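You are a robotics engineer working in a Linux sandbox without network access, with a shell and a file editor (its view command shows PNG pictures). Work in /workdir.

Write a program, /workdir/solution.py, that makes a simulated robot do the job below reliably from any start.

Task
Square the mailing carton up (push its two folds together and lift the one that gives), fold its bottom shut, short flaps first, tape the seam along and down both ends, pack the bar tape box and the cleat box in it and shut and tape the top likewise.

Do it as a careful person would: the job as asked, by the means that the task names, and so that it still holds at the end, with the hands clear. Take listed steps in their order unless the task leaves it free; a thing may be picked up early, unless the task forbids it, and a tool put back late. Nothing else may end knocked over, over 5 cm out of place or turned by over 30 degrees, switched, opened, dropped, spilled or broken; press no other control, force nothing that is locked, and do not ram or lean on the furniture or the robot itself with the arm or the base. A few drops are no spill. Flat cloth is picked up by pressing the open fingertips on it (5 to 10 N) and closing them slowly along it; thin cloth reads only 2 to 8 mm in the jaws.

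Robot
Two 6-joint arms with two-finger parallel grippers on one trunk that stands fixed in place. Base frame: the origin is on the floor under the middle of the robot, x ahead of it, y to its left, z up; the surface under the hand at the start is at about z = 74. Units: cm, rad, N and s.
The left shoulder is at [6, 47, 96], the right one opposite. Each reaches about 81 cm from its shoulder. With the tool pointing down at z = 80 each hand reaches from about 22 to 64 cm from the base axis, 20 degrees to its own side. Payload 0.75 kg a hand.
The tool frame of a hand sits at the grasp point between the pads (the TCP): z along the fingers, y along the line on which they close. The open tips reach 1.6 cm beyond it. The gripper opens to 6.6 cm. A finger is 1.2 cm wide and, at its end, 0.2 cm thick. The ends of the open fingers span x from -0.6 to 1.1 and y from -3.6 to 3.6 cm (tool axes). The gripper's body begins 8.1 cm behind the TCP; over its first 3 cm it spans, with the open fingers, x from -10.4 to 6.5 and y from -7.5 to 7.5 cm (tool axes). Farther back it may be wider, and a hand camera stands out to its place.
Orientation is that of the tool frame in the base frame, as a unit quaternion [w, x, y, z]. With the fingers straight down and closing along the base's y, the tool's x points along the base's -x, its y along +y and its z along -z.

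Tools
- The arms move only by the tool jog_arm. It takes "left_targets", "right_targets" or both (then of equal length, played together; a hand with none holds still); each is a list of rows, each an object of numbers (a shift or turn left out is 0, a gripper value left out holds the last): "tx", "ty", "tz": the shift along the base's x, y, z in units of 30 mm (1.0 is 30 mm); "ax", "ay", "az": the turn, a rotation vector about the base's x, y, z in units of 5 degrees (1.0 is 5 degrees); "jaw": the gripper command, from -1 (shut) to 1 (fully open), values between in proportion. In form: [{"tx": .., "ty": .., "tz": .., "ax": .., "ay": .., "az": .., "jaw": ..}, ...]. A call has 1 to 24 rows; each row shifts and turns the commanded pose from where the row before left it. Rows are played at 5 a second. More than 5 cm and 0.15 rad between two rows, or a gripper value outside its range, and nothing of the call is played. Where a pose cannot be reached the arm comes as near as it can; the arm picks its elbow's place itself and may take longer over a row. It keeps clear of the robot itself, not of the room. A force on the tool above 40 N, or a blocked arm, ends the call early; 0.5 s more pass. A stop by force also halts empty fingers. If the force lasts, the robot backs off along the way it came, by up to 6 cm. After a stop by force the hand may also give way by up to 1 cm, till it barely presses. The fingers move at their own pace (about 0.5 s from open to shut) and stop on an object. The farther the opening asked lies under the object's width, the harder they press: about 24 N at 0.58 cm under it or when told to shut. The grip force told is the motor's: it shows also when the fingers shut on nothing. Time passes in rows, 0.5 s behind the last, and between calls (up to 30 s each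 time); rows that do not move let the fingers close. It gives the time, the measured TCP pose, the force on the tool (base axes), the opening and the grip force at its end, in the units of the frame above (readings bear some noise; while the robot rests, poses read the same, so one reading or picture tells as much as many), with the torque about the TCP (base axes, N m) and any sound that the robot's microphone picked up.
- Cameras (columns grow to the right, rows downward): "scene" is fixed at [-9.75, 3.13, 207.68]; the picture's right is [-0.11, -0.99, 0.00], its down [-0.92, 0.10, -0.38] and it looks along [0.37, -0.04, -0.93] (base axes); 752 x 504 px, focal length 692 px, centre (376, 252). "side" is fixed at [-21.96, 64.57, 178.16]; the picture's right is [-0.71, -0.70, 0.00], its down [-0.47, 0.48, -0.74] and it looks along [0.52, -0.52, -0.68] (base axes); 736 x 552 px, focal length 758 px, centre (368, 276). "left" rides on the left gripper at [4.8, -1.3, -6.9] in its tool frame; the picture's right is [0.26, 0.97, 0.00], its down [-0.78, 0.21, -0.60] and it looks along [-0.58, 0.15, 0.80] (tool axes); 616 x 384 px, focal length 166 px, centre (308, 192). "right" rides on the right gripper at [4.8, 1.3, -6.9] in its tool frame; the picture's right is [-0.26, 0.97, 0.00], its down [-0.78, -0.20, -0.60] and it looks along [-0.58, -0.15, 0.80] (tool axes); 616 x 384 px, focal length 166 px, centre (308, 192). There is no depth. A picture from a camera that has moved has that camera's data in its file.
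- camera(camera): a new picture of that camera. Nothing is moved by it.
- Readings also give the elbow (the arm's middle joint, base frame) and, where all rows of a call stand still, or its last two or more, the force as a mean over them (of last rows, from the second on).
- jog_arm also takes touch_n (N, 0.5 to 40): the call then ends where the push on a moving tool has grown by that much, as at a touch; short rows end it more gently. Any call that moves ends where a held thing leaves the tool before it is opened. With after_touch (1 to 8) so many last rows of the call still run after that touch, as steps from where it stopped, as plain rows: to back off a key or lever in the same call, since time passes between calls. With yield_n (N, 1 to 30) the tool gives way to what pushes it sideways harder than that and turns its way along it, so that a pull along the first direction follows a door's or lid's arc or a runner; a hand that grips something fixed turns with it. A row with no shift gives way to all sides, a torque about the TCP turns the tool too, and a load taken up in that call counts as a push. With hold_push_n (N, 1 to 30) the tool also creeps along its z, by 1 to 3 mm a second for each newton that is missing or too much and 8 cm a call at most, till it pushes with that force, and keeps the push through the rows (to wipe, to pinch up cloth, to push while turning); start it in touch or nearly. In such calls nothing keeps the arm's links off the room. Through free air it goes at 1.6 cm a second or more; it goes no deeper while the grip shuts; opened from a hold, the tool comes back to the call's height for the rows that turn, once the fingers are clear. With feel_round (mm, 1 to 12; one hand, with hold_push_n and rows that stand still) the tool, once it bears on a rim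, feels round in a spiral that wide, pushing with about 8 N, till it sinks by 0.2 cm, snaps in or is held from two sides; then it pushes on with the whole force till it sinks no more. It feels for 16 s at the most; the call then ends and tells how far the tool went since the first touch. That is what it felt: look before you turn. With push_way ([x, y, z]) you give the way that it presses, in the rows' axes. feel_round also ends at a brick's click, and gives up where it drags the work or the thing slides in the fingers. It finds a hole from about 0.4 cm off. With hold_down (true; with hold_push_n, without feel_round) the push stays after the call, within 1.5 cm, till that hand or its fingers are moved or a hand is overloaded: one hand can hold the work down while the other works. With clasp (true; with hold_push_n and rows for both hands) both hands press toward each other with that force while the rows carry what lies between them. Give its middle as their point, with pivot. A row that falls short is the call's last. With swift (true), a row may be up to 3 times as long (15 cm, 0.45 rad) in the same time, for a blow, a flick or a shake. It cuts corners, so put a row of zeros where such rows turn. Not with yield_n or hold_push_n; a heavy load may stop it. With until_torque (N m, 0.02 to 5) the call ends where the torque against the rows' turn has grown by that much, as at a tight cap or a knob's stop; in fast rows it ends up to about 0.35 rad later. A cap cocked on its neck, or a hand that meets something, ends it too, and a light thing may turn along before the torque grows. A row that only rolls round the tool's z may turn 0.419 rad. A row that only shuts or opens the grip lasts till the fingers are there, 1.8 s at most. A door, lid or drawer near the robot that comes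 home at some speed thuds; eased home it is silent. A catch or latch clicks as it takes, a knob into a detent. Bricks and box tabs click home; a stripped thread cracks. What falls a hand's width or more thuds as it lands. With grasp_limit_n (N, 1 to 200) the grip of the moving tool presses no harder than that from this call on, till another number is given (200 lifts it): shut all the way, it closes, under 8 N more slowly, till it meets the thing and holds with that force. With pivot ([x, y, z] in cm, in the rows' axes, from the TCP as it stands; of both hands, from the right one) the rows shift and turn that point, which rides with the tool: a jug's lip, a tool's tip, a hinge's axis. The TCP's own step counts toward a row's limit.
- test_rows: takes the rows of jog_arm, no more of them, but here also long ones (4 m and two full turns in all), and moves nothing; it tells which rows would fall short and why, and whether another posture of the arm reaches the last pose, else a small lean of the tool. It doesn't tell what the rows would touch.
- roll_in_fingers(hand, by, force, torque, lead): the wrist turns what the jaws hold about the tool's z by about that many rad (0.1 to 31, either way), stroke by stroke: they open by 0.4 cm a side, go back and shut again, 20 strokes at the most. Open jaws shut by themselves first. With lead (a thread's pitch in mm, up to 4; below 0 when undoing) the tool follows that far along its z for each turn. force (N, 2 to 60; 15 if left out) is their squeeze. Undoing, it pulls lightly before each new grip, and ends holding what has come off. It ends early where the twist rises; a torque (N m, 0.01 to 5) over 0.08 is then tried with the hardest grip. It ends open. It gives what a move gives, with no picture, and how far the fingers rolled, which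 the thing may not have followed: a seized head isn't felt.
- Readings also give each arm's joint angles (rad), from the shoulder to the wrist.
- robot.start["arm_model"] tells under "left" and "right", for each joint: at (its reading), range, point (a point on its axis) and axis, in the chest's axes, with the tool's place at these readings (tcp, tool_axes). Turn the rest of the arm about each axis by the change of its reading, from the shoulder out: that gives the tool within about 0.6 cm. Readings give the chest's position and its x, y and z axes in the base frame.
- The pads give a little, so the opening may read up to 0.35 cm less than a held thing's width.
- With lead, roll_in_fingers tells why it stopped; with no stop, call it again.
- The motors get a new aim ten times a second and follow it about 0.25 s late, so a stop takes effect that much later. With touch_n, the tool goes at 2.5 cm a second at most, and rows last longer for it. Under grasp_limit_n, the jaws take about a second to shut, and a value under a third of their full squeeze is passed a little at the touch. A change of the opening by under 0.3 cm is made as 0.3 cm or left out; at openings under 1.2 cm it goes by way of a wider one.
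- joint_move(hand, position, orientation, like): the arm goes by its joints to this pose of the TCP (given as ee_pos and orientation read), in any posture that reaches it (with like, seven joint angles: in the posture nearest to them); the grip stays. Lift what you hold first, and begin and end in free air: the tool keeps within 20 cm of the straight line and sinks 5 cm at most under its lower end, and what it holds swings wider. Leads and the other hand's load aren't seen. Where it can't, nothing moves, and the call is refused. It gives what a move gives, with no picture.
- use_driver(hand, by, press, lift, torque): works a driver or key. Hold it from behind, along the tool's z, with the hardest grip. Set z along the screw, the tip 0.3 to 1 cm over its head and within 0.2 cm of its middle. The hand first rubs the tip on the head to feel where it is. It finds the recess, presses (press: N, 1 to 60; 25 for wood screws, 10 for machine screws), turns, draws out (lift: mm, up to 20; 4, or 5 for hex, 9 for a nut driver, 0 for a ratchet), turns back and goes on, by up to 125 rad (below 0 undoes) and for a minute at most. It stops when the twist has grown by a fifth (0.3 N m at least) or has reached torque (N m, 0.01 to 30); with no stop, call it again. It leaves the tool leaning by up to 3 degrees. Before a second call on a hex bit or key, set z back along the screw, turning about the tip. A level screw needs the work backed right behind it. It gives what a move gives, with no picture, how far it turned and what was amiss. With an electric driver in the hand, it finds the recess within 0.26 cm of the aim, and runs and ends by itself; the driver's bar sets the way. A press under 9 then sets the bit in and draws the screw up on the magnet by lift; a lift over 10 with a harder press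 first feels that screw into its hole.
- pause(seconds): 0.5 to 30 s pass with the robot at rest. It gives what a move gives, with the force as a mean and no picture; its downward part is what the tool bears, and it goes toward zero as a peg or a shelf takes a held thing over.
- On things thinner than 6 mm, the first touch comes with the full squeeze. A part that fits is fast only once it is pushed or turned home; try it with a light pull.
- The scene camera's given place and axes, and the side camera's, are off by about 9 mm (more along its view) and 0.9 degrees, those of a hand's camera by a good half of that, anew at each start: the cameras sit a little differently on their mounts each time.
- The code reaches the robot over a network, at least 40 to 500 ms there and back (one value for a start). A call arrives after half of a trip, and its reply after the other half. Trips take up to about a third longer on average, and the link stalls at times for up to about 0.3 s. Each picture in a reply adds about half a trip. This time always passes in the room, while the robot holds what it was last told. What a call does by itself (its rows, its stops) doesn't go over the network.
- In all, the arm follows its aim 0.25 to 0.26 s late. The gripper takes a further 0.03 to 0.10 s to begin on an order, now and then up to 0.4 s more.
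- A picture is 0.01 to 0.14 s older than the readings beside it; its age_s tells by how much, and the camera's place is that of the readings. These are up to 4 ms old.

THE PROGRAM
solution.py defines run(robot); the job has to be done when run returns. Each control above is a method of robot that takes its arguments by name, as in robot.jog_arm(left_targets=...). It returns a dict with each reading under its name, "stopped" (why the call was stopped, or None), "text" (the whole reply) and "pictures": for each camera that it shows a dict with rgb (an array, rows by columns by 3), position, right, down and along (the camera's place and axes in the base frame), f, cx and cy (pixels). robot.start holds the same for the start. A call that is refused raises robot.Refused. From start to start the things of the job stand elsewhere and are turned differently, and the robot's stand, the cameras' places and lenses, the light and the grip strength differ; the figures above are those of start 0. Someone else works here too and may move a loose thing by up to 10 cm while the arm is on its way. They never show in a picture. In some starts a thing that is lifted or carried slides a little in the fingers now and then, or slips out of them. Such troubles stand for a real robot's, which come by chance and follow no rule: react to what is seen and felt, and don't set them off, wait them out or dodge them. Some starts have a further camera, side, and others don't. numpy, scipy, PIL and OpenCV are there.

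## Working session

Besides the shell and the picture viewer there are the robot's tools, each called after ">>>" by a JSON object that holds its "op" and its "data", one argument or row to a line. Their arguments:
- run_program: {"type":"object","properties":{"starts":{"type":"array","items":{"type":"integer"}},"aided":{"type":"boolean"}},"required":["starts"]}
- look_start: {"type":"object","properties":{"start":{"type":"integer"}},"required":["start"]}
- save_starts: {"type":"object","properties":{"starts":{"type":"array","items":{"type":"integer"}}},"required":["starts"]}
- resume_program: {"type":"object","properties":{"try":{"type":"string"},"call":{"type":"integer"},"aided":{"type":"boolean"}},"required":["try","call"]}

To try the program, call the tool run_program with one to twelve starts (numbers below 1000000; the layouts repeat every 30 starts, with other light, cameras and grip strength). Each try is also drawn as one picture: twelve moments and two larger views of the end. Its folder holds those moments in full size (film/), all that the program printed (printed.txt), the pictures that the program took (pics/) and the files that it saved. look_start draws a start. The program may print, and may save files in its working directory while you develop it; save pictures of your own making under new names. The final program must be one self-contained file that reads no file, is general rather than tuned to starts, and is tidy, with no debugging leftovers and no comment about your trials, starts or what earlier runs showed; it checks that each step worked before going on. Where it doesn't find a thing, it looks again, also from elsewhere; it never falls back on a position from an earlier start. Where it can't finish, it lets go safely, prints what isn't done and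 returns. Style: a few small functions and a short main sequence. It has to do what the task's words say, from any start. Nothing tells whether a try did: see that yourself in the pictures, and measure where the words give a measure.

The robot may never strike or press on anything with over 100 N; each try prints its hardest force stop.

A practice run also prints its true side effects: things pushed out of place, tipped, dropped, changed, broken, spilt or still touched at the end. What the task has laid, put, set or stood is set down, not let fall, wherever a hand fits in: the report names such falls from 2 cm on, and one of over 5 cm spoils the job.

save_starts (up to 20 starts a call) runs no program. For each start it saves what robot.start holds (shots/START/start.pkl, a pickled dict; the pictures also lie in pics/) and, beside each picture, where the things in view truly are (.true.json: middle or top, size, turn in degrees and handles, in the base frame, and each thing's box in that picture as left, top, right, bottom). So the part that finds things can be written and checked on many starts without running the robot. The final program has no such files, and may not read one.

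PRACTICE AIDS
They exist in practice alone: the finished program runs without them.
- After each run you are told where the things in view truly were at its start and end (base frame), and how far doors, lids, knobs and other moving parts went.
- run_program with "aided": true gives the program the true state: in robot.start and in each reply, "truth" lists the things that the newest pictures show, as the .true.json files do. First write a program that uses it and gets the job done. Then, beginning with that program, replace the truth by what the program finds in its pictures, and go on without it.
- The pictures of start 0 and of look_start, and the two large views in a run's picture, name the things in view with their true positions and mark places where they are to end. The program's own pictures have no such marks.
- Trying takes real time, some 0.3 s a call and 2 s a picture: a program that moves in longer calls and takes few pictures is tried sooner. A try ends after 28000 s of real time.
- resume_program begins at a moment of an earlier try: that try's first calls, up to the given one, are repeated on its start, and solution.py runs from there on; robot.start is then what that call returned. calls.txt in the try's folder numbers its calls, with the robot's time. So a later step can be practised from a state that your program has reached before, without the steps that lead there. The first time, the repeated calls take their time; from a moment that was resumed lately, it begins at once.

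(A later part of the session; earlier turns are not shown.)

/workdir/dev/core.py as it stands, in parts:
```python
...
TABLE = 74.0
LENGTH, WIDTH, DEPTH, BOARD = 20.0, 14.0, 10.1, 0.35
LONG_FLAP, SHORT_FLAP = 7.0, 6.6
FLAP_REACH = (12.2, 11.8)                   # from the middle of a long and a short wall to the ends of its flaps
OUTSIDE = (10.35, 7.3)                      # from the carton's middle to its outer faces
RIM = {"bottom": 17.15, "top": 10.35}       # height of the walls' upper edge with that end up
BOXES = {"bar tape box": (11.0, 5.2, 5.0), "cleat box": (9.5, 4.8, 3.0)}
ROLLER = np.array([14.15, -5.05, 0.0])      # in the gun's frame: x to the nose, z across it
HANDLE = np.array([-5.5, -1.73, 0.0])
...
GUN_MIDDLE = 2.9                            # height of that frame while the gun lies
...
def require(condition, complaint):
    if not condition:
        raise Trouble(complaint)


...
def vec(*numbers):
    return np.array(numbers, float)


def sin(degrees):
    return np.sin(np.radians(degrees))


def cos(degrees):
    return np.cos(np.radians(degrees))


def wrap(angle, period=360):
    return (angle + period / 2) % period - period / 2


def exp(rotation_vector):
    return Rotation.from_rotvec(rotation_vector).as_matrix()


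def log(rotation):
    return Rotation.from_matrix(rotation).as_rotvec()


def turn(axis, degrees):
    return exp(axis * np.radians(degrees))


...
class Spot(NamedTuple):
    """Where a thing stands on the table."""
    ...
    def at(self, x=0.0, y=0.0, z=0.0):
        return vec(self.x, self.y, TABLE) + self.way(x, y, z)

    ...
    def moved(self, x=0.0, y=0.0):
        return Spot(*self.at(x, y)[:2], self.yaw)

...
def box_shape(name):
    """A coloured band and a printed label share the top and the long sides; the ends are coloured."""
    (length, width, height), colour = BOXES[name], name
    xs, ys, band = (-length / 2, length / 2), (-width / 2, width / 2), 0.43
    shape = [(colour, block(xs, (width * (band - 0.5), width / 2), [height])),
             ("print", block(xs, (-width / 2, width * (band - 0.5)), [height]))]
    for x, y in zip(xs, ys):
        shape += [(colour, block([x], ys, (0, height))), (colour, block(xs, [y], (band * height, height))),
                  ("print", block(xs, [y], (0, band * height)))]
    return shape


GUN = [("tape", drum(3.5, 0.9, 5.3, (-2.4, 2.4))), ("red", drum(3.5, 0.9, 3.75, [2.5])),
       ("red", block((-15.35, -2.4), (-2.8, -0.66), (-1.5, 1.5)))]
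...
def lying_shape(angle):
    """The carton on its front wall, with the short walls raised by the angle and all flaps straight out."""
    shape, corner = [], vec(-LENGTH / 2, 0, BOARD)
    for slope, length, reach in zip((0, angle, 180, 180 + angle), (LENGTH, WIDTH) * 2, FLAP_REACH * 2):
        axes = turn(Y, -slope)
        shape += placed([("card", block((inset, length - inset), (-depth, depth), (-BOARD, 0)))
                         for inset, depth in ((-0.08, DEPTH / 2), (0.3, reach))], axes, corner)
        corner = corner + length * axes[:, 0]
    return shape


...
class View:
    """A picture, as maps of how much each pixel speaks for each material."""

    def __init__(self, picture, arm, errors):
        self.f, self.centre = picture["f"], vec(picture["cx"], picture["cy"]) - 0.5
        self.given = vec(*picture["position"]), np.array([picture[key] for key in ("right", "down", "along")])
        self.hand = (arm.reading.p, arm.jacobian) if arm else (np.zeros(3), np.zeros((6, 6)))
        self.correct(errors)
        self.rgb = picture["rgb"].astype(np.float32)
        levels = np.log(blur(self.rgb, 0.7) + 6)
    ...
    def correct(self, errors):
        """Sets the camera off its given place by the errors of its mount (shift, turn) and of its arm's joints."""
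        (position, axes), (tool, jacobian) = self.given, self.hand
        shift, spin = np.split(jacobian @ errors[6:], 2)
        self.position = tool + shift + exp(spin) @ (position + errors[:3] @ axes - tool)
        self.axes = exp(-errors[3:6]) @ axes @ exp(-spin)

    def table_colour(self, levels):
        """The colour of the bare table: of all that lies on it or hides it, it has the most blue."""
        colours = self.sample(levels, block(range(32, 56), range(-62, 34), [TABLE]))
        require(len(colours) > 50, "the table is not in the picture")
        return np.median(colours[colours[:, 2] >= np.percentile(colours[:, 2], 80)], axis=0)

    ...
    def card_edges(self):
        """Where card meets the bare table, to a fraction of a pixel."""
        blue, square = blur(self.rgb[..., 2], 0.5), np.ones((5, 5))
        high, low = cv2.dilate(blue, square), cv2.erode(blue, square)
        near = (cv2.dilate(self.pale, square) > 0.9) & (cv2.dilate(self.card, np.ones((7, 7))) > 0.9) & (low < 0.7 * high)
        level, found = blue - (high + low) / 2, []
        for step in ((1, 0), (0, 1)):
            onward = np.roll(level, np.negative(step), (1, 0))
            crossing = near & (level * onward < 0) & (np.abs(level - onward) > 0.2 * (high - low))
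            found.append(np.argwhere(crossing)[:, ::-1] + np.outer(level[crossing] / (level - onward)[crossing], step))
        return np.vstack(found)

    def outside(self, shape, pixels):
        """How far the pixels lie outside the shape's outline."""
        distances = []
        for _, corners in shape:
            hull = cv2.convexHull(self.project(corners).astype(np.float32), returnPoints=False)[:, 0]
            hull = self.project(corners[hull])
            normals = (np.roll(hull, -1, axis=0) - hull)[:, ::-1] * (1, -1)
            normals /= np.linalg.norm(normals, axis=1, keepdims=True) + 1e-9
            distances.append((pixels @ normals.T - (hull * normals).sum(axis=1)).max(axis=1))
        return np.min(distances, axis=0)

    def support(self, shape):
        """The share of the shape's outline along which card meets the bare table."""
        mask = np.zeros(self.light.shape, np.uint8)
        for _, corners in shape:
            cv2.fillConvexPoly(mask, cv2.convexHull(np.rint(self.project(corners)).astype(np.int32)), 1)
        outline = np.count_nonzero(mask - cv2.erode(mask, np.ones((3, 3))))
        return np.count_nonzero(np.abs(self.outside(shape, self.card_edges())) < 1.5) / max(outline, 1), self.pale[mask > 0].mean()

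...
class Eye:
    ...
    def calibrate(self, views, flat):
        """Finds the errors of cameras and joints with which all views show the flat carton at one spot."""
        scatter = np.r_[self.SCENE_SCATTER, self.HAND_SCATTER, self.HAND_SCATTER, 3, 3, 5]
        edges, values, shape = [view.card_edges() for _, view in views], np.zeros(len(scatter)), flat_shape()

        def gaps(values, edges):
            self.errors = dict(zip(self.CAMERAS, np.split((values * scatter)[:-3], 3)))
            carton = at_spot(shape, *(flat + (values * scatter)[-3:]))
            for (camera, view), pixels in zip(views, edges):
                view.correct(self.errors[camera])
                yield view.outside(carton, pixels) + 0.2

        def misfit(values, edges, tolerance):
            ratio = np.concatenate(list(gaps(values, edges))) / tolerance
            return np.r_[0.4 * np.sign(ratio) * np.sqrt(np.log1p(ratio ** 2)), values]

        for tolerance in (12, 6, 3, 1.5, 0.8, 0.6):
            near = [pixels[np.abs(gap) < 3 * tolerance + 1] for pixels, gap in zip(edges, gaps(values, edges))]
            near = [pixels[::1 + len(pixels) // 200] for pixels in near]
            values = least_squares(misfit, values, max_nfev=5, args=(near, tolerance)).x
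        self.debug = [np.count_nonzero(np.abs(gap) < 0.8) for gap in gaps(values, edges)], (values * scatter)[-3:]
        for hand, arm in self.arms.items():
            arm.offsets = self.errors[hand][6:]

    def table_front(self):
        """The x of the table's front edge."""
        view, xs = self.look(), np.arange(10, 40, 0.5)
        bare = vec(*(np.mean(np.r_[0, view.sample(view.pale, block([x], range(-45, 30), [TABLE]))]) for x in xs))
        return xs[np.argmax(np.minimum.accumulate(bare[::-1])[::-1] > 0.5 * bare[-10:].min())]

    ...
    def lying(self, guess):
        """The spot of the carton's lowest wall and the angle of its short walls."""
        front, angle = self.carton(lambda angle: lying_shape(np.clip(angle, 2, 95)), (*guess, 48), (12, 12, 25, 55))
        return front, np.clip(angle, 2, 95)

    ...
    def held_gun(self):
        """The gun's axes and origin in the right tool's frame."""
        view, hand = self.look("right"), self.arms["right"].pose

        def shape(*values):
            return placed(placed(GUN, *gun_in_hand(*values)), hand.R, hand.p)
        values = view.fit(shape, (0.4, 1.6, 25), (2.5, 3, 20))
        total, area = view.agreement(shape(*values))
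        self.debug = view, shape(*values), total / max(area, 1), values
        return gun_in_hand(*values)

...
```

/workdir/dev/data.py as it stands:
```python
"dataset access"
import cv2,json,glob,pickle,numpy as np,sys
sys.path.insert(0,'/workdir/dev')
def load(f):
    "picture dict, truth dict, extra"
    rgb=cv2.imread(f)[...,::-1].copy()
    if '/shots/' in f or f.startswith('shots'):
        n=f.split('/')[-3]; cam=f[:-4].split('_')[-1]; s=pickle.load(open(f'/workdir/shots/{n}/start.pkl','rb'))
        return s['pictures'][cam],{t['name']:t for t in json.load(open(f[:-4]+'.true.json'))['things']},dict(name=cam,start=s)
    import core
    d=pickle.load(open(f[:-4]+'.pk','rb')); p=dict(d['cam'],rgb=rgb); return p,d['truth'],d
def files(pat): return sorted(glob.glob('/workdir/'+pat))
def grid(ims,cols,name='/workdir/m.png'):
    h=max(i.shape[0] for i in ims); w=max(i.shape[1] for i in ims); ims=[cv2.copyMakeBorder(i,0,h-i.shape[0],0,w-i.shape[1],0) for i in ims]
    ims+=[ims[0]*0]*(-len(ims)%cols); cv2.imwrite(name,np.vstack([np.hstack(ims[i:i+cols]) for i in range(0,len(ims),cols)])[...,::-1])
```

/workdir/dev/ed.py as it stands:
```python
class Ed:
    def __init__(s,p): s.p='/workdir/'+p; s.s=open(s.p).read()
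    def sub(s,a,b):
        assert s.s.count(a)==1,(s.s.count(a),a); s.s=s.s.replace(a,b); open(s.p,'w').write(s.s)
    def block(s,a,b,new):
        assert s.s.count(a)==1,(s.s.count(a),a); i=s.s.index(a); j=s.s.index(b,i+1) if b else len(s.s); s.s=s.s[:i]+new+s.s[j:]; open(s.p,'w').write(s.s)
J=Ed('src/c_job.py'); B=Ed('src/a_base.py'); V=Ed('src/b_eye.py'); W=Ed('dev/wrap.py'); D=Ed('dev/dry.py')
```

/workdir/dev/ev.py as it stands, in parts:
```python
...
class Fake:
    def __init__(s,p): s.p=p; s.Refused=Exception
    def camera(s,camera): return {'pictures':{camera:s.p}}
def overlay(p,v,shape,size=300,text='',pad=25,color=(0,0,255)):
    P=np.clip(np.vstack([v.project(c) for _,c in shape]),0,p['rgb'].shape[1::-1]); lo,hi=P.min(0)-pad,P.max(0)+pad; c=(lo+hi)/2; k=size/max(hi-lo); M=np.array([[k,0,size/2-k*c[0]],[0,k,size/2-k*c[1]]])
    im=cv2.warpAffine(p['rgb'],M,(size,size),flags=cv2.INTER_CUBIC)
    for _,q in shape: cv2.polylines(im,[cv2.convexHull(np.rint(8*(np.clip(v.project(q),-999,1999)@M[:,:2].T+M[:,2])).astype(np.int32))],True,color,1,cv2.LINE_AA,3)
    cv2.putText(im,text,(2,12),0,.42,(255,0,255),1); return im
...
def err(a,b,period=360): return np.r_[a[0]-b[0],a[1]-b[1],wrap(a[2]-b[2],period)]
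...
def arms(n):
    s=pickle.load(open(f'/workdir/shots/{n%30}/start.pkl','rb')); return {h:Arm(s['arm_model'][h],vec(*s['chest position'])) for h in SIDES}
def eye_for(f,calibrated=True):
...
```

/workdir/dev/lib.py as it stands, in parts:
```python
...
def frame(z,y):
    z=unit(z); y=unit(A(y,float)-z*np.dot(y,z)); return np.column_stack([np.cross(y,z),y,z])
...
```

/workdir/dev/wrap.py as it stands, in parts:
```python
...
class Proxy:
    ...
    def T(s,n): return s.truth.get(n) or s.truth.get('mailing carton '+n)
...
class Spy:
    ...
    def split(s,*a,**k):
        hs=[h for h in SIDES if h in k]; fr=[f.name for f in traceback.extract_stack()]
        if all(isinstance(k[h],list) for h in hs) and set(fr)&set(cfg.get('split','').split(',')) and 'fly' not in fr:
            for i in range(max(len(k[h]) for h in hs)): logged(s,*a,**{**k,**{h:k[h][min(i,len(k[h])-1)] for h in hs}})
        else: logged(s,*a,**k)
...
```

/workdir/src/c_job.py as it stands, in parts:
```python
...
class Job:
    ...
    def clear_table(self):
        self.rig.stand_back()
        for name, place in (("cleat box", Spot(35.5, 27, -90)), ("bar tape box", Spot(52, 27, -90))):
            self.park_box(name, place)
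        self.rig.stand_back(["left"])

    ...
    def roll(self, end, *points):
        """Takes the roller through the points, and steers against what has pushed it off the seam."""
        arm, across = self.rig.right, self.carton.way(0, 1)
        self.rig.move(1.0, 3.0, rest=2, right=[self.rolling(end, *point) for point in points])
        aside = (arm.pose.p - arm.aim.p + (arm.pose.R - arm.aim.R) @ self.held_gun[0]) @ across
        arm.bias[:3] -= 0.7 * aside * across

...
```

View /workdir/m.png

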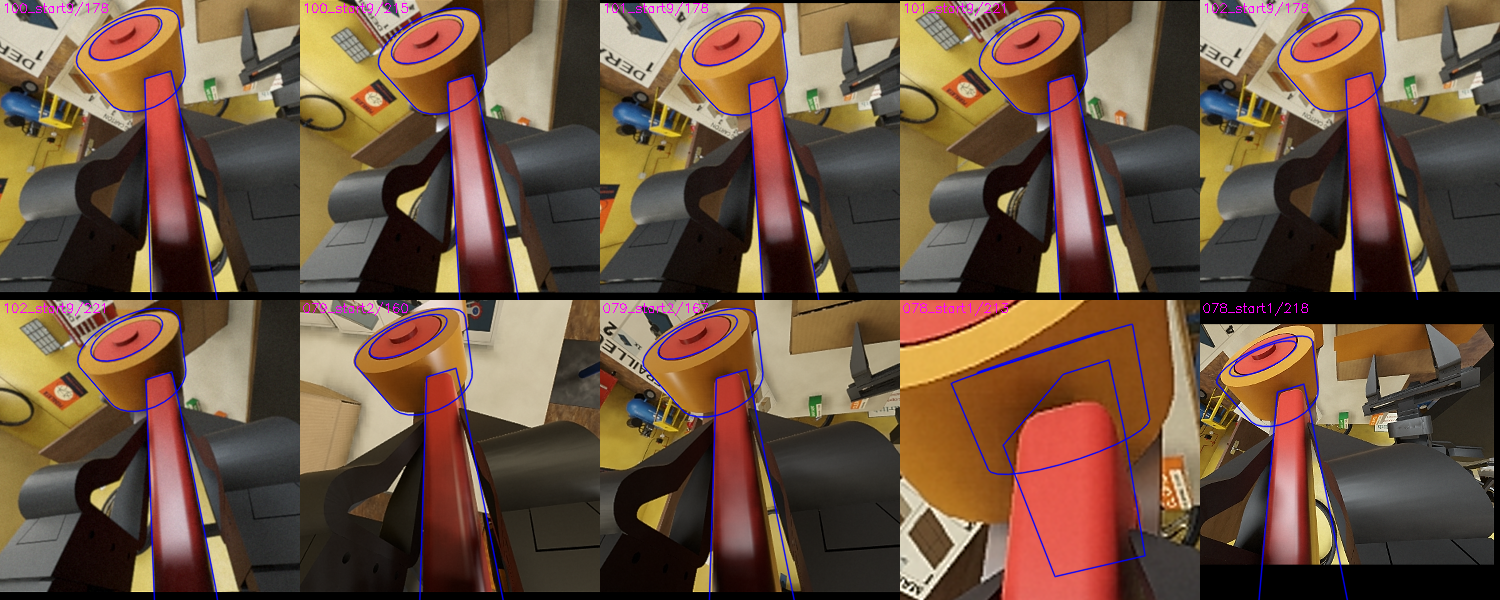

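```bash
cd /workdir; cp src/b_eye.py hist/b_eye_old.py; cp src/c_job.py hist/c_job_old.py; cat > src/b_eye.py <<'E'


# ---------------------------------------------------------------- shapes: lists of (material, corners of a convex part)

def block(xs, ys, zs):
    return np.array([(x, y, z) for x in xs for y in ys for z in zs], float)


def drum(x, y, radius, zs):
    return np.array([(x + radius * cos(a), y + radius * sin(a), z) for a in range(0, 360, 12) for z in zs])


def placed(shape, axes, origin):
    return [(material, corners @ axes.T + origin) for material, corners in shape]


def at_spot(shape, x, y, yaw):
    return placed(shape, turn(Z, yaw), vec(x, y, TABLE))


def box_shape(name):
    """A coloured band and a printed label share the top and the long sides; the ends are coloured."""
    length, width, height = BOXES[name]
    xs, ys, label = (-length / 2, length / 2), (-width / 2, width / 2), 0.43
    shape = [(name, block(xs, (width * (label - 0.5), width / 2), [height])),
             ("print", block(xs, (-width / 2, width * (label - 0.5)), [height]))]
    for x, y in zip(xs, ys):
        shape += [(name, block([x], ys, (0, height))), (name, block(xs, [y], (label * height, height))),
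                  ("print", block(xs, [y], (0, label * height)))]
    return shape


GUN_SHAPE = [(GUN, drum(3.5, 0.9, 3.75, [2.5])), (GUN, block((-15.35, -2.4), (-2.8, -0.66), (-1.5, 1.5))),
             ("tape", drum(3.5, 0.9, 5.3, (-2.4, 2.4)))]
GUN_HEAD = [("tape", np.vstack([drum(3.5, 0.9, 5.8, (-3, 3)), drum(*ROLLER[:2], 2, (-3, 3))]))]
SHAPES = {GUN: placed(GUN_SHAPE, np.eye(3), GUN_MIDDLE * Z), **{name: box_shape(name) for name in BOXES}}


def gun_in_hand(x, y, z, angle):
    """The gun's axes and origin in the tool's frame, with its handle at x, y, z and swung by the angle."""
    axes = np.column_stack([vec(sin(angle), 0, cos(angle)), -Y, vec(cos(angle), 0, -sin(angle))])
    return axes, vec(x, y, z) - axes @ HANDLE


def lying_shape(angle):
    """The carton on its front wall, with the short walls raised by the angle and all flaps straight out."""
    shape, corner = [], vec(-LENGTH / 2, 0, BOARD)
    for slope, length, reach in zip((0, angle, 180, 180 + angle), (LENGTH, WIDTH) * 2, FLAP_REACH * 2):
        axes = turn(Y, -slope)
        shape += placed([("card", block((inset, length - inset), (-depth, depth), (-BOARD, 0)))
                         for inset, depth in ((-0.08, DEPTH / 2), (0.3, reach))], axes, corner)
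        corner = corner + length * axes[:, 0]
    return shape


FLAT_SHAPE = placed(lying_shape(2), np.eye(3), -WIDTH / 2 * X)


def standing_shape(end, upright, skew=0.0):
    """The standing carton with none, two (the long ones) or all four of its upper flaps upright."""
    xs, ys, rim = (-OUTSIDE[0], OUTSIDE[0]), (-OUTSIDE[1], OUTSIDE[1]), RIM[end]
    flaps = [block((-9.7, 9.7), [y], (rim, rim + LONG_FLAP)) for y in ys]
    flaps += [block([x], (-6.7, 6.7), (rim, rim + SHORT_FLAP)) for x in xs]
    shape = [("card", part) for part in [block(xs, ys, (0, rim + 0.2))] + flaps[:upright]]
    return placed(shape, np.column_stack([X, vec(sin(skew), cos(skew), 0), Z]), 0)


# ---------------------------------------------------------------- seeing

def ramp(value, low, high):
    return np.clip((value - low) / (high - low), 0, 1)


def blur(image, pixels):
    return cv2.GaussianBlur(image, (0, 0), pixels)


def search(score, guess, spread):
    """The parameters within the spread of the guess that score best, by the cross-entropy method."""
    random, guess, size = np.random.default_rng(0), vec(*guess), len(guess)

    def ranked(steps):
        steps = np.clip(steps, -1, 1)
        values = np.array([score(*(guess + step * spread)) - 3 * step @ step for step in steps])
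        return steps[np.argsort(-values)], values.max()

    found = []
    for scale, count in ((0.2, 100), (1, 400), (1, 400)):
        mean = ranked(scale * random.uniform(-1, 1, (count, size)))[0][0]
        scatter = np.eye(size) * 400 ** (-2 / size)
        for _ in range(6 + 3 * size):
            steps, value = ranked(random.multivariate_normal(mean, scatter, 40))
            scatter = 0.4 * scatter + 0.6 * (steps[:8] - mean).T @ (steps[:8] - mean) / 8
            mean = steps[:8].mean(axis=0)
        found.append((value, tuple(guess + mean * spread)))
    return max(found)[1]


class View:
    """A picture, as maps of how much each pixel speaks for each material."""

    def __init__(self, picture, arm, errors):
        self.f, self.centre = picture["f"], vec(picture["cx"], picture["cy"]) - 0.5
        self.given = vec(*picture["position"]), np.array([picture[key] for key in ("right", "down", "along")])
        self.hand = (arm.reading.p, arm.jacobian) if arm else (np.zeros(3), np.zeros((6, 6)))
        self.correct(errors)
        self.rgb = picture["rgb"].astype(np.float32)
        levels = np.log(blur(self.rgb, 0.7) + 6)
        levels -= self.table_colour(levels)
        self.light = light = levels.max(axis=2)
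        self.redness = red = levels[..., 0] - levels[..., 1]
        self.yellowness = yellow = levels[..., 1] - levels[..., 2]
        neutral = ramp(red + yellow, 0.36, 0.2) * ramp(yellow, -0.14, -0.08) * ramp(red, -0.15, -0.08)
        self.pale = pale = neutral * ramp(light, -0.85, -0.6)
        self.card = card = ramp(red + yellow, 0.2, 0.36) * ramp(light, -2.0, -1.6)
        reddish = ramp(red - yellow, 0.15, 0.35) * ramp(red, 0.25, 0.4) * ramp(light, -1.2, -0.8)
        tape = ramp(yellow, 0.45, 0.65) * ramp(red, 0.1, 0.2) * (1 - reddish)
        orange = ramp(red, 0.28, 0.42) * ramp(yellow, 0.2, 0.4) * ramp(light, -0.9, -0.5)
        green = ramp(red, -0.08, -0.2) * ramp(yellow, 0, 0.1)
        paper = cv2.morphologyEx(light, cv2.MORPH_CLOSE, np.ones((5, 5)))
        ink = (paper - light) * ramp(paper, -0.9, -0.6) * (1 - orange) * (1 - green)
        self.evidence = {"card": card * ramp(blur(pale, 5), 0.02, 0.1) - pale,
                         GUN: reddish - 0.5 * (1 - reddish) * ramp(light, -1.3, -0.9),
                         "tape": tape - 0.5 * (1 - tape) * ramp(light, -1.3, -0.9),
                         "cleat box": orange - 0.4 * pale,
                         "bar tape box": green - 0.4 * (pale + card),
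                         "print": 0.5 * (ramp(blur(ink, 2), 0.02, 0.1) - orange - green)}

    def correct(self, errors):
        """Sets the camera off its given place by the errors of its mount (shift, turn) and of its arm's joints."""
        (position, axes), (tool, jacobian) = self.given, self.hand
        shift, spin = np.split(jacobian @ errors[6:], 2)
        self.position = tool + shift + exp(spin) @ (position + errors[:3] @ axes - tool)
        self.axes = exp(-errors[3:6]) @ axes @ exp(-spin)

    def table_colour(self, levels):
        """The colour of the bare table: of all that lies on it or hides it, it has the most blue."""
        colours = self.sample(levels, block(range(32, 56), range(-62, 34), [TABLE]))[0]
        require(len(colours) > 20, "the table is not in the picture")
        return np.median(colours[colours[:, 2] >= np.percentile(colours[:, 2], 85)], axis=0)

    def project(self, points):
        rays = (points - self.position) @ self.axes.T
        return self.centre + self.f * rays[..., :2] / np.maximum(rays[..., 2:], 0.5)

    def sample(self, image, points):
        """The image's values at those of the points that are in the picture, and these points."""
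        pixels = np.rint(self.project(points)).astype(int)
        seen = ((pixels >= 0) & (pixels < image.shape[1::-1])).all(axis=1)
        return image[pixels[seen, 1], pixels[seen, 0]], points[seen]

    def patch(self, image, spot, xs, ys, zs):
        """The image's median over a rectangle that is given in a spot's frame."""
        values = self.sample(image, spot.at() + block(*(np.linspace(min(k), max(k), 7) for k in (xs, ys, zs)))
                             @ turn(Z, spot.yaw).T)[0]
        require(len(values), "a place is not in the picture")
        return np.median(values)

    def labels(self, shape):
        """The part of the picture that a shape lies in, and there the number of the part seen, from 1."""
        outlines = [np.clip(self.project(corners), -2000, 2000) for _, corners in shape]
        low = np.clip(np.vstack(outlines).min(axis=0), 0, np.subtract(self.light.shape[::-1], 1)).astype(int)
        high = np.clip(np.vstack(outlines).max(axis=0) + 2, low + 1, self.light.shape[::-1]).astype(int)
        labels = np.zeros((high - low)[::-1], np.uint8)
        for i in np.argsort([-np.linalg.norm(corners.mean(axis=0) - self.position) for _, corners in shape]):
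            hull = cv2.convexHull(np.rint(8 * (outlines[i] - low)).astype(np.int32))
            cv2.fillConvexPoly(labels, hull, int(i) + 1, shift=3)
        return np.s_[low[1]:high[1], low[0]:high[0]], labels

    def agreement(self, shape):
        """The evidence for a shape, summed over its pixels."""
        window, labels = self.labels(shape)
        return sum(self.evidence[material][window][labels == i + 1].sum() for i, (material, _) in enumerate(shape))

    def mean_agreement(self, shape):
        return self.agreement(shape) / max(np.count_nonzero(self.labels(shape)[1]), 500)

    def ignore(self, shape):
        window, labels = self.labels(shape)
        self.evidence["card"][window][labels > 0] = 0

    def card_edges(self):
        """Where card meets the bare table, to a fraction of a pixel."""
        blue, square = blur(self.rgb[..., 2], 0.5), np.ones((5, 5))
        high, low = cv2.dilate(blue, square), cv2.erode(blue, square)
        near = (cv2.dilate(self.pale, square) > 0.9) & (cv2.dilate(self.card, np.ones((7, 7))) > 0.9)
        level, found = blue - (high + low) / 2, []
        for step in ((1, 0), (0, 1)):
            onward = np.roll(level, np.negative(step), (1, 0))
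            crossing = near & (low < 0.7 * high) & (level * onward < 0) & (abs(level - onward) > 0.2 * (high - low))
            share = level[crossing] / (level - onward)[crossing]
            found.append(np.argwhere(crossing)[:, ::-1] + np.outer(share, step))
        return np.vstack(found)

    def outside(self, shape, pixels):
        """How far the pixels lie outside the shape's outline."""
        distances = []
        for _, corners in shape:
            hull = cv2.convexHull(self.project(corners).astype(np.float32), returnPoints=False)[:, 0]
            hull = self.project(corners[hull])
            normals = (np.roll(hull, -1, axis=0) - hull)[:, ::-1] * (1, -1)
            normals /= np.linalg.norm(normals, axis=1, keepdims=True) + 1e-9
            distances.append((pixels @ normals.T - (hull * normals).sum(axis=1)).max(axis=1))
        return np.min(distances, axis=0)

    def support(self, shape):
        """The share of the shape's outline along which card meets the bare table."""
        outline = 3.9 * np.sqrt(np.count_nonzero(self.labels(shape)[1]))
        return np.count_nonzero(np.abs(self.outside(shape, self.card_edges())) < 2) / max(outline, 200)


class Eye:
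    """Finds things in new pictures. A search that finds nothing gives None."""
    CAMERAS = ("scene", "left", "right")
    HAND_SCATTER = np.r_[[0.35] * 3, np.radians([0.35, 0.35, 0.35, 1, 0.3, 0.3, 2.2, 1.5, 1.5])]
    SCENE_SCATTER = np.r_[0.6, 0.6, 1.2, np.radians([0.7] * 9)]

    def __init__(self, robot, arms):
        self.robot, self.arms = robot, arms
        self.errors = {camera: np.zeros(12) for camera in self.CAMERAS}

    def look(self, camera="scene"):
        return View(self.robot.camera(camera=camera)["pictures"][camera], self.arms.get(camera), self.errors[camera])

    def calibrate(self, views, flat):
        """Finds the errors of cameras and joints with which all views show the flat carton at one spot."""
        scatter = np.r_[self.SCENE_SCATTER, self.HAND_SCATTER, self.HAND_SCATTER, 3, 3, 5]
        edges, values = [view.card_edges() for _, view in views], np.zeros(len(scatter))

        def gaps(values, edges):
            errors = dict(zip(self.CAMERAS, np.split((values * scatter)[:-3], 3)))
            carton = at_spot(FLAT_SHAPE, *(flat + (values * scatter)[-3:]))
            for (camera, view), pixels in zip(views, edges):
                view.correct(errors[camera])
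                yield view.outside(carton, pixels) + 0.2

        def misfit(values, edges, tolerance):
            ratio = np.concatenate(list(gaps(values, edges))) / tolerance
            return np.r_[0.4 * np.sign(ratio) * np.sqrt(np.log1p(ratio ** 2)), values]

        for tolerance in (12, 6, 3, 1.5, 0.8, 0.6):
            near = [pixels[np.abs(gap) < 3 * tolerance + 1] for pixels, gap in zip(edges, gaps(values, edges))]
            near = [pixels[::1 + len(pixels) // 200] for pixels in near]
            values = least_squares(misfit, values, max_nfev=5, args=(near, tolerance)).x
        shares = [np.sum(np.abs(gap) < 1) / (np.sum(np.abs(gap) < 4) + 20) for gap in gaps(values, edges)]
        self.debug = np.round(shares, 2), (values * scatter)[-3:]
        require(np.percentile(shares, 20) > 0.5, "the cameras do not agree on the carton")
        self.errors = dict(zip(self.CAMERAS, np.split((values * scatter)[:-3], 3)))

    def table_front(self):
        """The x of the table's front edge."""
        view, xs = self.look(), np.arange(10, 40, 0.5)
        bare = vec(*(np.mean(np.r_[0, view.sample(view.pale, block([x], range(-45, 30), [TABLE]))[0]]) for x in xs))
        return xs[np.argmax(np.minimum.accumulate(bare[::-1])[::-1] > 0.5 * bare[-10:].min())]

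    def thing(self, camera, name, guess, reach):
        """The spot of a box or the gun within reach of the guess."""
        view, shape, steps = self.look(camera), SHAPES[name], np.arange(-reach, reach + 1)
        points = guess.at(z=4) + block(steps, steps, [0])
        colour, points = view.sample(blur(view.evidence[name], 4), points[np.abs(points[:, 0] - 42) < 20])
        starts, spread = [guess[:2]], (min(reach, 8), min(reach, 8), 90)
        for point in points[np.argsort(-colour)][:np.count_nonzero(colour > 0.25)]:
            if len(starts) < 4 and np.linalg.norm(starts - point[:2], axis=1).min() > 8:
                starts.append(point[:2])
        spots = [search(lambda *spot: view.agreement(at_spot(shape, *spot)), (*start, guess.yaw + half_turn), spread)
                 for start in starts for half_turn in (0, 180)]
        spot = max(spots, key=lambda spot: view.agreement(at_spot(shape, *spot)))
        self.debug = view, at_spot(shape, *spot), view.mean_agreement(at_spot(shape, *spot))
        return Spot(*spot) if view.mean_agreement(at_spot(shape, *spot)) > 0.25 else None

    def held_gun(self):
        """The gun's axes and origin in the right tool's frame."""
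        view, hand = self.look("right"), self.arms["right"].pose

        def shape(*grasp):
            return placed(placed(GUN_SHAPE, *gun_in_hand(*grasp)), hand.R, hand.p)

        grasp = search(lambda *grasp: view.agreement(shape(*grasp)), GUN_GRASP, (2.5, 0.4, 3, 20))
        self.debug = view, shape(*grasp), view.mean_agreement(shape(*grasp)), grasp
        require(view.mean_agreement(shape(*grasp)) > 0.2, "the gun does not sit right in the hand")
        return gun_in_hand(*grasp)

    def carton(self, views, shape, guess, spread, support):
        """The parameters of the carton's shape: its spot, then those that the shape takes."""
        def carton(x, y, yaw, *more):
            return at_spot(shape(*more), x, y, yaw)

        values = search(lambda *values: sum(view.agreement(carton(*values)) for view in views), guess, spread)
        self.debug = views[0], carton(*values), max(view.support(carton(*values)) for view in views), values
        if max(view.support(carton(*values)) for view in views) >= support:
            return Spot(*values[:3]), *values[3:]

    def flat(self, camera, guess, reach=14):
        """The middle of the flat carton; the slits between its upper flaps tell which way round it lies."""
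        view = self.look(camera)
        found = self.carton([view], lambda: FLAT_SHAPE, guess, (reach, reach, 90), 0.4)
        if found:
            slits = [min(view.patch(view.light, found[0], [x + dx], (y, y + 4), [1.1])
                         for dx in np.arange(-1, 1.1, 0.15) for y in (-10.5, 6.5)) for x in (-3, 3)]
            self.debug += (slits,)
            return found[0]._replace(yaw=wrap(found[0].yaw + 90 + 180 * (slits[1] < slits[0] - 0.15)) - 90)

    def lying(self, camera, guess):
        """The spot of the carton's lowest wall and the angle of its short walls."""
        return self.carton([self.look(camera)], lying_shape, (*guess, 48.5), (14, 14, 35, 46.5), 0.4)

    def standing(self, camera, guess, end, upright):
        found = self.carton([self.look(camera)], lambda skew: standing_shape(end, upright, skew), (*guess, 0),
                            (14, 14, 45, 25 if (end, upright) == ("bottom", 4) else 0.1), 0.3)
        return found and found[0]

    def under_gun(self, guess, end, gun):
        """The shut carton's spot, which has changed little, while the gun hides a part of it."""
        views, hand = [self.look("scene"), self.look("right")], self.arms["right"].pose
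        for view in views:
            view.ignore(placed(placed(GUN_HEAD, *gun), hand.R, hand.p))
        return self.carton(views, lambda: standing_shape(end, 0), guess, (3, 3, 8), 0)[0]

    def unmoved(self, shape, spot):
        """Whether the carton still fits the scene picture about as well at its spot as anywhere near."""
        view = self.look()
        best = self.carton([view], lambda: shape, spot, (12, 12, 25), 0)[0]
        self.debug += (view.support(at_spot(shape, *spot)),)
        return best.near(spot, 1.5, 5) or view.support(at_spot(shape, *best)) < view.support(at_spot(shape, *spot)) + 0.15

    def short_flaps_shut(self, carton, end):
        """Level flaps catch the light, while the inside that open ones leave bare is dark."""
        view = self.look()
        lights = [max(view.patch(view.light, carton, (4.5 * side, 8 * side), (y, y + 3), [RIM[end]]) for y in (-6, -1.5, 3))
                  for side in (-1, 1)]
        self.debug = lights
        return min(lights) > -0.85

    def long_flaps_shut(self, carton, end):
        """From above, the right hand sees no dark gap beside the seam."""
        view = self.look("right")
        lights = [view.patch(view.light, carton, (-2, 2), (y - 0.3, y + 0.3), [RIM[end]]) for y in (-5, -3, -1.2, 1.2, 3, 5)]
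        self.debug = lights
        return min(lights) > max(lights) - 0.9

    def taped(self, camera, carton, places):
        """Whether the seam's line is more richly coloured than the card beside it at all places (xs, zs)."""
        view = self.look(camera)
        gains = [view.patch(view.yellowness, carton, xs, (-1, 1), zs)
                 - min(view.patch(view.yellowness, carton, xs, ys, zs) for ys in ((-6, -4.5), (4.5, 6))) for xs, zs in places]
        self.debug = gains
        return min(gains) > 0.12

    def packed(self, name, carton):
        """Whether the left hand sees the box's colour inside the carton."""
        view = self.look("left")
        inside = carton.at() + block(np.arange(-9, 9, 0.5), np.arange(-6, 6, 0.5), [3]) @ turn(Z, carton.yaw).T
        red = view.sample(view.redness, inside)[0]
        self.debug = np.percentile(red, (2, 5, 10, 50, 90, 95, 98)), len(red)
        return np.count_nonzero(red > 0.5 if name == "cleat box" else red < -0.15) > 15
E
PYTHONPATH=dev python3 - <<'E'
from ed import *
B.sub('''ROLLER = np''','''GUN = "tape gun"
GUN_GRASP = (0.4, 0.0, 1.6, 24.0)           # as gun_in_hand takes it
ROLLER = np''')
E
dev/build; cat > dev/t3.py <<'E'
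from ev import *
ims=[]
for n in range(30):
    f=f'/workdir/shots/{n}/pics/000_scene.png'; e,p,T,d=eye_for(f); o=''
    for name in (GUN,'cleat box'):
        t=time.time(); s=e.thing('scene',name,Spot(45,-15,0),55); v,sh,q=e.debug; tr=T.get(name) or T.get('red '+name)
        o+=f" | {q:.2f} {np.round(err(s,spot(tr)),1) if s and tr else (s and np.round(s),bool(tr))} {time.time()-t:.0f}s"
        if name==GUN: ims.append(overlay(p,v,sh,200,'%d %.2f'%(n,q),8))
    s=e.flat('scene',Spot(45,-15,-90),25); tr=T.get('mailing carton')
    print(n,o,'| flat %.2f'%e.debug[2],np.round(err(s,spot(tr).moved(7)),1) if s and tr else s and np.round(s),np.round(e.debug[-1],2))
grid(ims,8)
E
time python3 dev/t3.py
```

```text
0  | 0.50 [ 0.7  1.2 -0. ] 3s | 0.36 [0.1 0.6 1.1] 4s | flat 1.33 [0.6 0.9 0.4] [-1.2  -0.25]
1  | 0.70 [-0.3 -1.  -0.6] 3s | 0.36 [ 12.5 -56.9 108.3] 5s | flat 0.97 [ 0.2 -1.  -0.4] [-1.24 -0.24]
2  | 0.35 [-0.4  2.1  0.9] 2s | 0.37 [-0.3  1.2 -0.1] 6s | flat 1.06 [-0.4  1.5 -0.5] [-1.08 -0.21]
3  | 0.15 (None, True) 2s | 0.44 [-1.6  0.9 -0.4] 4s | flat 0.67 [ 39. -26.  50.] [-1.05 -2.16]
4  | 0.28 [   2.4    4.3 -106.3] 2s | 0.36 [-0.5 -0.5 -0.3] 6s | flat 1.08 [-0.3 -0.8  0.3] [-1.2 -1.1]
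5  | 0.75 (array([ 46., -56.,  21.]), False) 2s | 0.43 [ 2.5  0.8 -1.6] 6s | flat 1.20 [  2.1   0.5 178.4] [-1.08 -1.95]
6  | 0.74 [ 1.4 -3.1 -0.9] 3s | 0.33 [ 10.2 -61.4  64.2] 6s | flat 0.93 [ 46. -23.  89.] [-1.36 -1.54]
7  | 0.61 (array([ 44., -51.,  18.]), False) 2s | 0.36 [-1.   0.4 -1.8] 5s | flat 1.07 [-1.3  0.6 -0.3] [-0.88 -0.25]
8  | -0.43 (None, False) 1s | 0.38 [1.3 0.1 0.1] 4s | flat 1.03 [ 1.   0.1 -1.3] [-1.18 -0.32]
9  | 0.62 [ 5.3 -1.2 91.4] 2s | 0.26 [-0.2  0.6  0.2] 6s | flat 0.89 [0.1 0.4 0.3] [-1.49 -1.2 ]
10  | 0.66 [ 0.1  1.  -1.6] 3s | 0.37 [ 0.3 -0.6 -0.4] 6s | flat 0.58 [ 51. -26.  62.] [-1.07 -1.42]
11  | -0.42 (None, True) 1s | 0.35 [-0.4 -0.1 -0.5] 4s | flat 1.32 [-0.3 -0.3 -0.3] [-0.83 -0.2 ]
12  | 0.40 (array([ 48., -50.,  13.]), False) 3s | 0.37 [ 14.6 -61.6  59.9] 6s | flat 0.55 [ 0.4  2.  -0.8] [-1.07 -0.27]
13  | -0.08 (None, True) 2s | 0.43 [ 0.4  0.4 -0.3] 4s | flat 1.31 [0.5 0.  0.3] [-1.07 -0.28]
14  | 0.78 (array([ 54., -58.,  18.]), False) 2s | 0.53 [ 0.  -0.6 -0.4] 5s | flat 0.94 [-0.  -0.9  0.5] [-1.37 -0.24]
15  | 0.73 (array([ 50., -48.,  16.]), False) 2s | 0.36 [-0.8  1.2  0.4] 5s | flat 0.92 [-0.6  1.   0.3] [-0.77 -0.25]
16  | 0.37 [ -0.2   5.5 -82.6] 2s | 0.48 [-2.   0.3  0.8] 5s | flat 0.96 [-1.8  0.3  0.7] [-0.94 -0.22]
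17  | 0.75 (array([ 51., -50.,   7.]), False) 2s | 0.43 [-0.2  0.2  0. ] 5s | flat 1.03 [0.3 0.2 0.5] [-0.84 -0.26]
18  | 0.18 (None, True) 2s | 0.49 [-1.4  1.4 -0.9] 4s | flat 0.93 [-1.7  1.7 -0.6] [-1.3  -0.26]
19  | 0.54 (array([ 50., -53.,   4.]), False) 2s | 0.37 [ 1.2  0.7 -0.2] 5s | flat 1.42 [ 1.2  0.6 -0.5] [-1.36 -0.24]
20  | 0.02 (None, True) 2s | 0.20 (None, True) 4s | flat 1.27 [-0.4 -0.4 -0.2] [-1.23 -0.19]
21  | 0.60 [-0.5 -0.9  7.4] 2s | 0.28 [  2.6 -64.9 108.4] 6s | flat 1.44 [-1.1 -0.5  0.3] [-0.96 -0.33]
22  | 0.53 [-1.5  0.3  3.3] 3s | 0.31 [  5.  -64.8 138.9] 5s | flat 0.85 [ 43. -32.  65.] [-0.94 -1.67]
23  | 0.11 (None, False) 2s | 0.44 [ 0.6 -0.   0.2] 3s | flat 1.36 [ 1.  -0.2  0.1] [-1.33 -0.28]
24  | 0.72 (array([ 48., -50.,  19.]), False) 3s | 0.34 [  7.4 -69.8  37.7] 6s | flat 0.93 [-1.1  0.8 -1.1] [-1.2  -0.38]
25  | 0.72 (array([ 51., -51.,  23.]), False) 2s | 0.39 [-0.7  1.4  0.3] 5s | flat 1.36 [-0.   1.4  0.4] [-1.45 -0.28]
26  | 0.24 (None, True) 2s | 0.16 (None, True) 4s | flat 0.94 [-0.8  0.2  0. ] [-0.95 -0.22]
27  | -0.22 (None, True) 2s | 0.33 [ 1.3 -0.1  0.2] 4s | flat 0.88 [ 1.3 -0.3  0.1] [-1.17 -0.22]
28  | 0.33 [-0.6  0.9 -1.8] 2s | 0.35 [-0.7  0.6  0.2] 4s | flat 1.21 [-0.5  0.7 -0.4] [-1.22 -0.22]
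29  | 0.16 (None, True) 2s | 0.40 [-0.7  2.   0.3] 5s | flat 1.28 [  44.  -21. -118.] [-0.84 -0.24]
real	4m9.011s
user	4m8.870s
sys	0m0.188s
```

View /workdir/m.png

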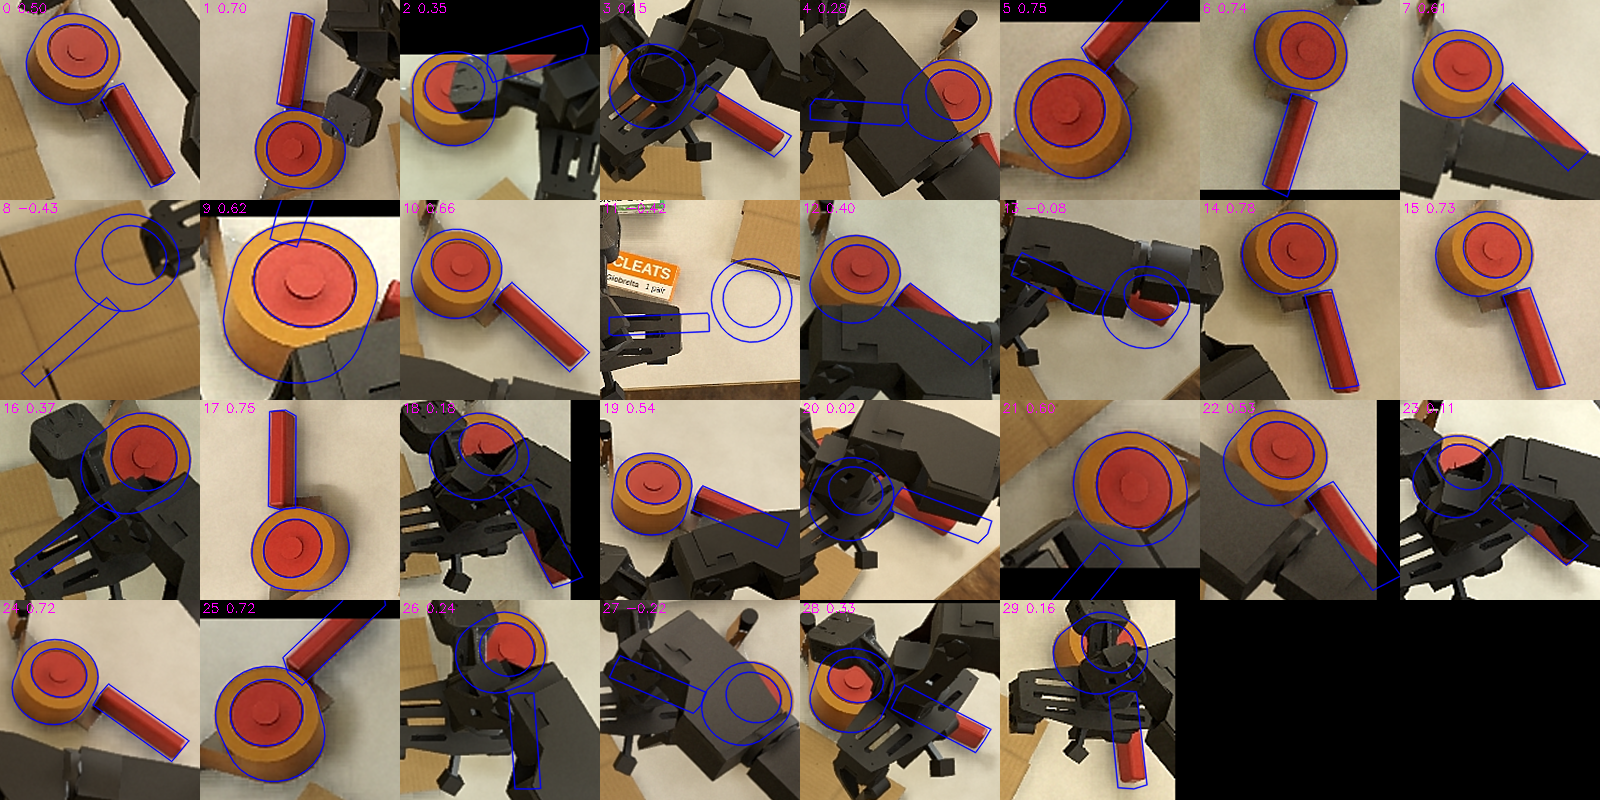

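```bash
cd /workdir; cat > dev/t3.py <<'E'
from ev import *
names=set()
for n in range(30):
    f=f'/workdir/shots/{n}/pics/000_scene.png'; v,p,T,d=view(f); names|={k for k in T if 'carton' not in k}
    g=[t for k,t in T.items() if 'gun' in k]; o=''
    for t,pts in ((T['cleat box'],block(np.arange(-5,5,.3),np.arange(-3,3,.3),[3])),)+(((g[0],block(np.arange(-4,10,.3),np.arange(-6,7,.3),[5])),) if g else ()):
        s=spot(t); P=s.at()+pts@turn(Z,s.yaw).T; r,y,l=(v.sample(m,P)[0] for m in (v.redness,v.yellowness,v.light))
        m=(y>.45)&(r>.2)&(l>-.9)
        o+='  | '+(f'red {np.percentile(r[m],(20,50,80))} yel {np.percentile(y[m],(20,50,80))}' if m.sum()>30 else '-')
    print(n,o)
print(names)
E
python3 dev/t3.py
```

```text
0   | red [0.44 0.54 0.58] yel [0.59 0.92 1.13]  | red [0.3  0.33 0.46] yel [0.5  0.58 0.66]
1   | red [0.42 0.47 0.51] yel [0.54 0.68 0.81]  | red [0.39 0.41 0.43] yel [0.58 0.78 0.92]
2   | red [0.41 0.47 0.52] yel [0.59 0.85 1.07]  | red [0.34 0.35 0.41] yel [0.66 0.78 0.87]
3   | red [0.44 0.54 0.58] yel [0.65 1.08 1.49]  | red [0.32 0.34 0.35] yel [0.56 0.67 0.77]
4   | red [0.47 0.61 0.62] yel [0.63 1.48 1.77]  | red [0.33 0.35 0.37] yel [0.58 0.73 0.81]
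5   | red [0.49 0.57 0.6 ] yel [0.77 1.07 1.21]
6   | red [0.5  0.57 0.6 ] yel [0.55 0.83 1.07]  | red [0.38 0.4  0.42] yel [0.64 0.77 0.87]
7   | red [0.44 0.5  0.54] yel [0.54 0.74 0.99]
8   | red [0.45 0.52 0.57] yel [0.56 0.77 1.08]
9   | red [0.34 0.45 0.5 ] yel [0.72 1.29 1.94]  | red [0.31 0.32 0.34] yel [0.61 0.76 0.82]
10   | red [0.41 0.47 0.51] yel [0.63 0.86 1.21]  | red [0.34 0.35 0.44] yel [0.69 0.81 0.89]
11   | red [0.37 0.47 0.54] yel [0.7  1.16 1.88]  | -
12   | -
13   | red [0.48 0.55 0.59] yel [0.68 0.96 1.13]  | -
14   | red [0.45 0.56 0.62] yel [0.62 1.   1.29]
15   | red [0.4  0.47 0.5 ] yel [0.61 0.85 1.11]
16   | red [0.45 0.56 0.65] yel [0.56 0.98 1.53]  | red [0.38 0.4  0.43] yel [0.63 0.82 0.92]
17   | red [0.46 0.54 0.59] yel [0.6  0.89 1.22]
18   | red [0.39 0.49 0.57] yel [0.58 0.89 1.3 ]  | red [0.32 0.35 0.37] yel [0.54 0.68 0.77]
19   | red [0.4  0.49 0.55] yel [0.66 0.97 1.3 ]
20   | red [0.46 0.52 0.56] yel [0.66 0.98 1.4 ]  | red [0.3  0.33 0.38] yel [0.49 0.62 0.72]
21   | red [0.46 0.51 0.57] yel [0.57 0.73 1.04]  | red [0.37 0.41 0.46] yel [0.62 0.8  0.91]
22   | red [0.5  0.58 0.63] yel [0.61 0.95 1.21]  | red [0.37 0.39 0.43] yel [0.69 0.8  0.86]
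23   | red [0.43 0.51 0.56] yel [0.66 0.88 1.06]
24   | red [0.43 0.49 0.53] yel [0.53 0.82 1.01]
25   | red [0.41 0.46 0.5 ] yel [0.5  0.61 0.73]
26   | red [0.42 0.5  0.55] yel [0.58 0.83 1.23]  | red [0.34 0.36 0.43] yel [0.67 0.8  0.94]
27   | red [0.44 0.53 0.58] yel [0.64 1.01 1.41]  | red [0.32 0.33 0.34] yel [0.59 0.67 0.71]
28   | red [0.41 0.5  0.54] yel [0.65 1.06 1.64]  | red [0.32 0.33 0.37] yel [0.67 0.79 0.88]
29   | red [0.38 0.44 0.49] yel [0.67 0.9  1.07]  | red [0.31 0.33 0.36] yel [0.54 0.72 0.85]
{'cleat box', 'derailleur leaflet', 'red tape gun', 'bar tape box'}
```

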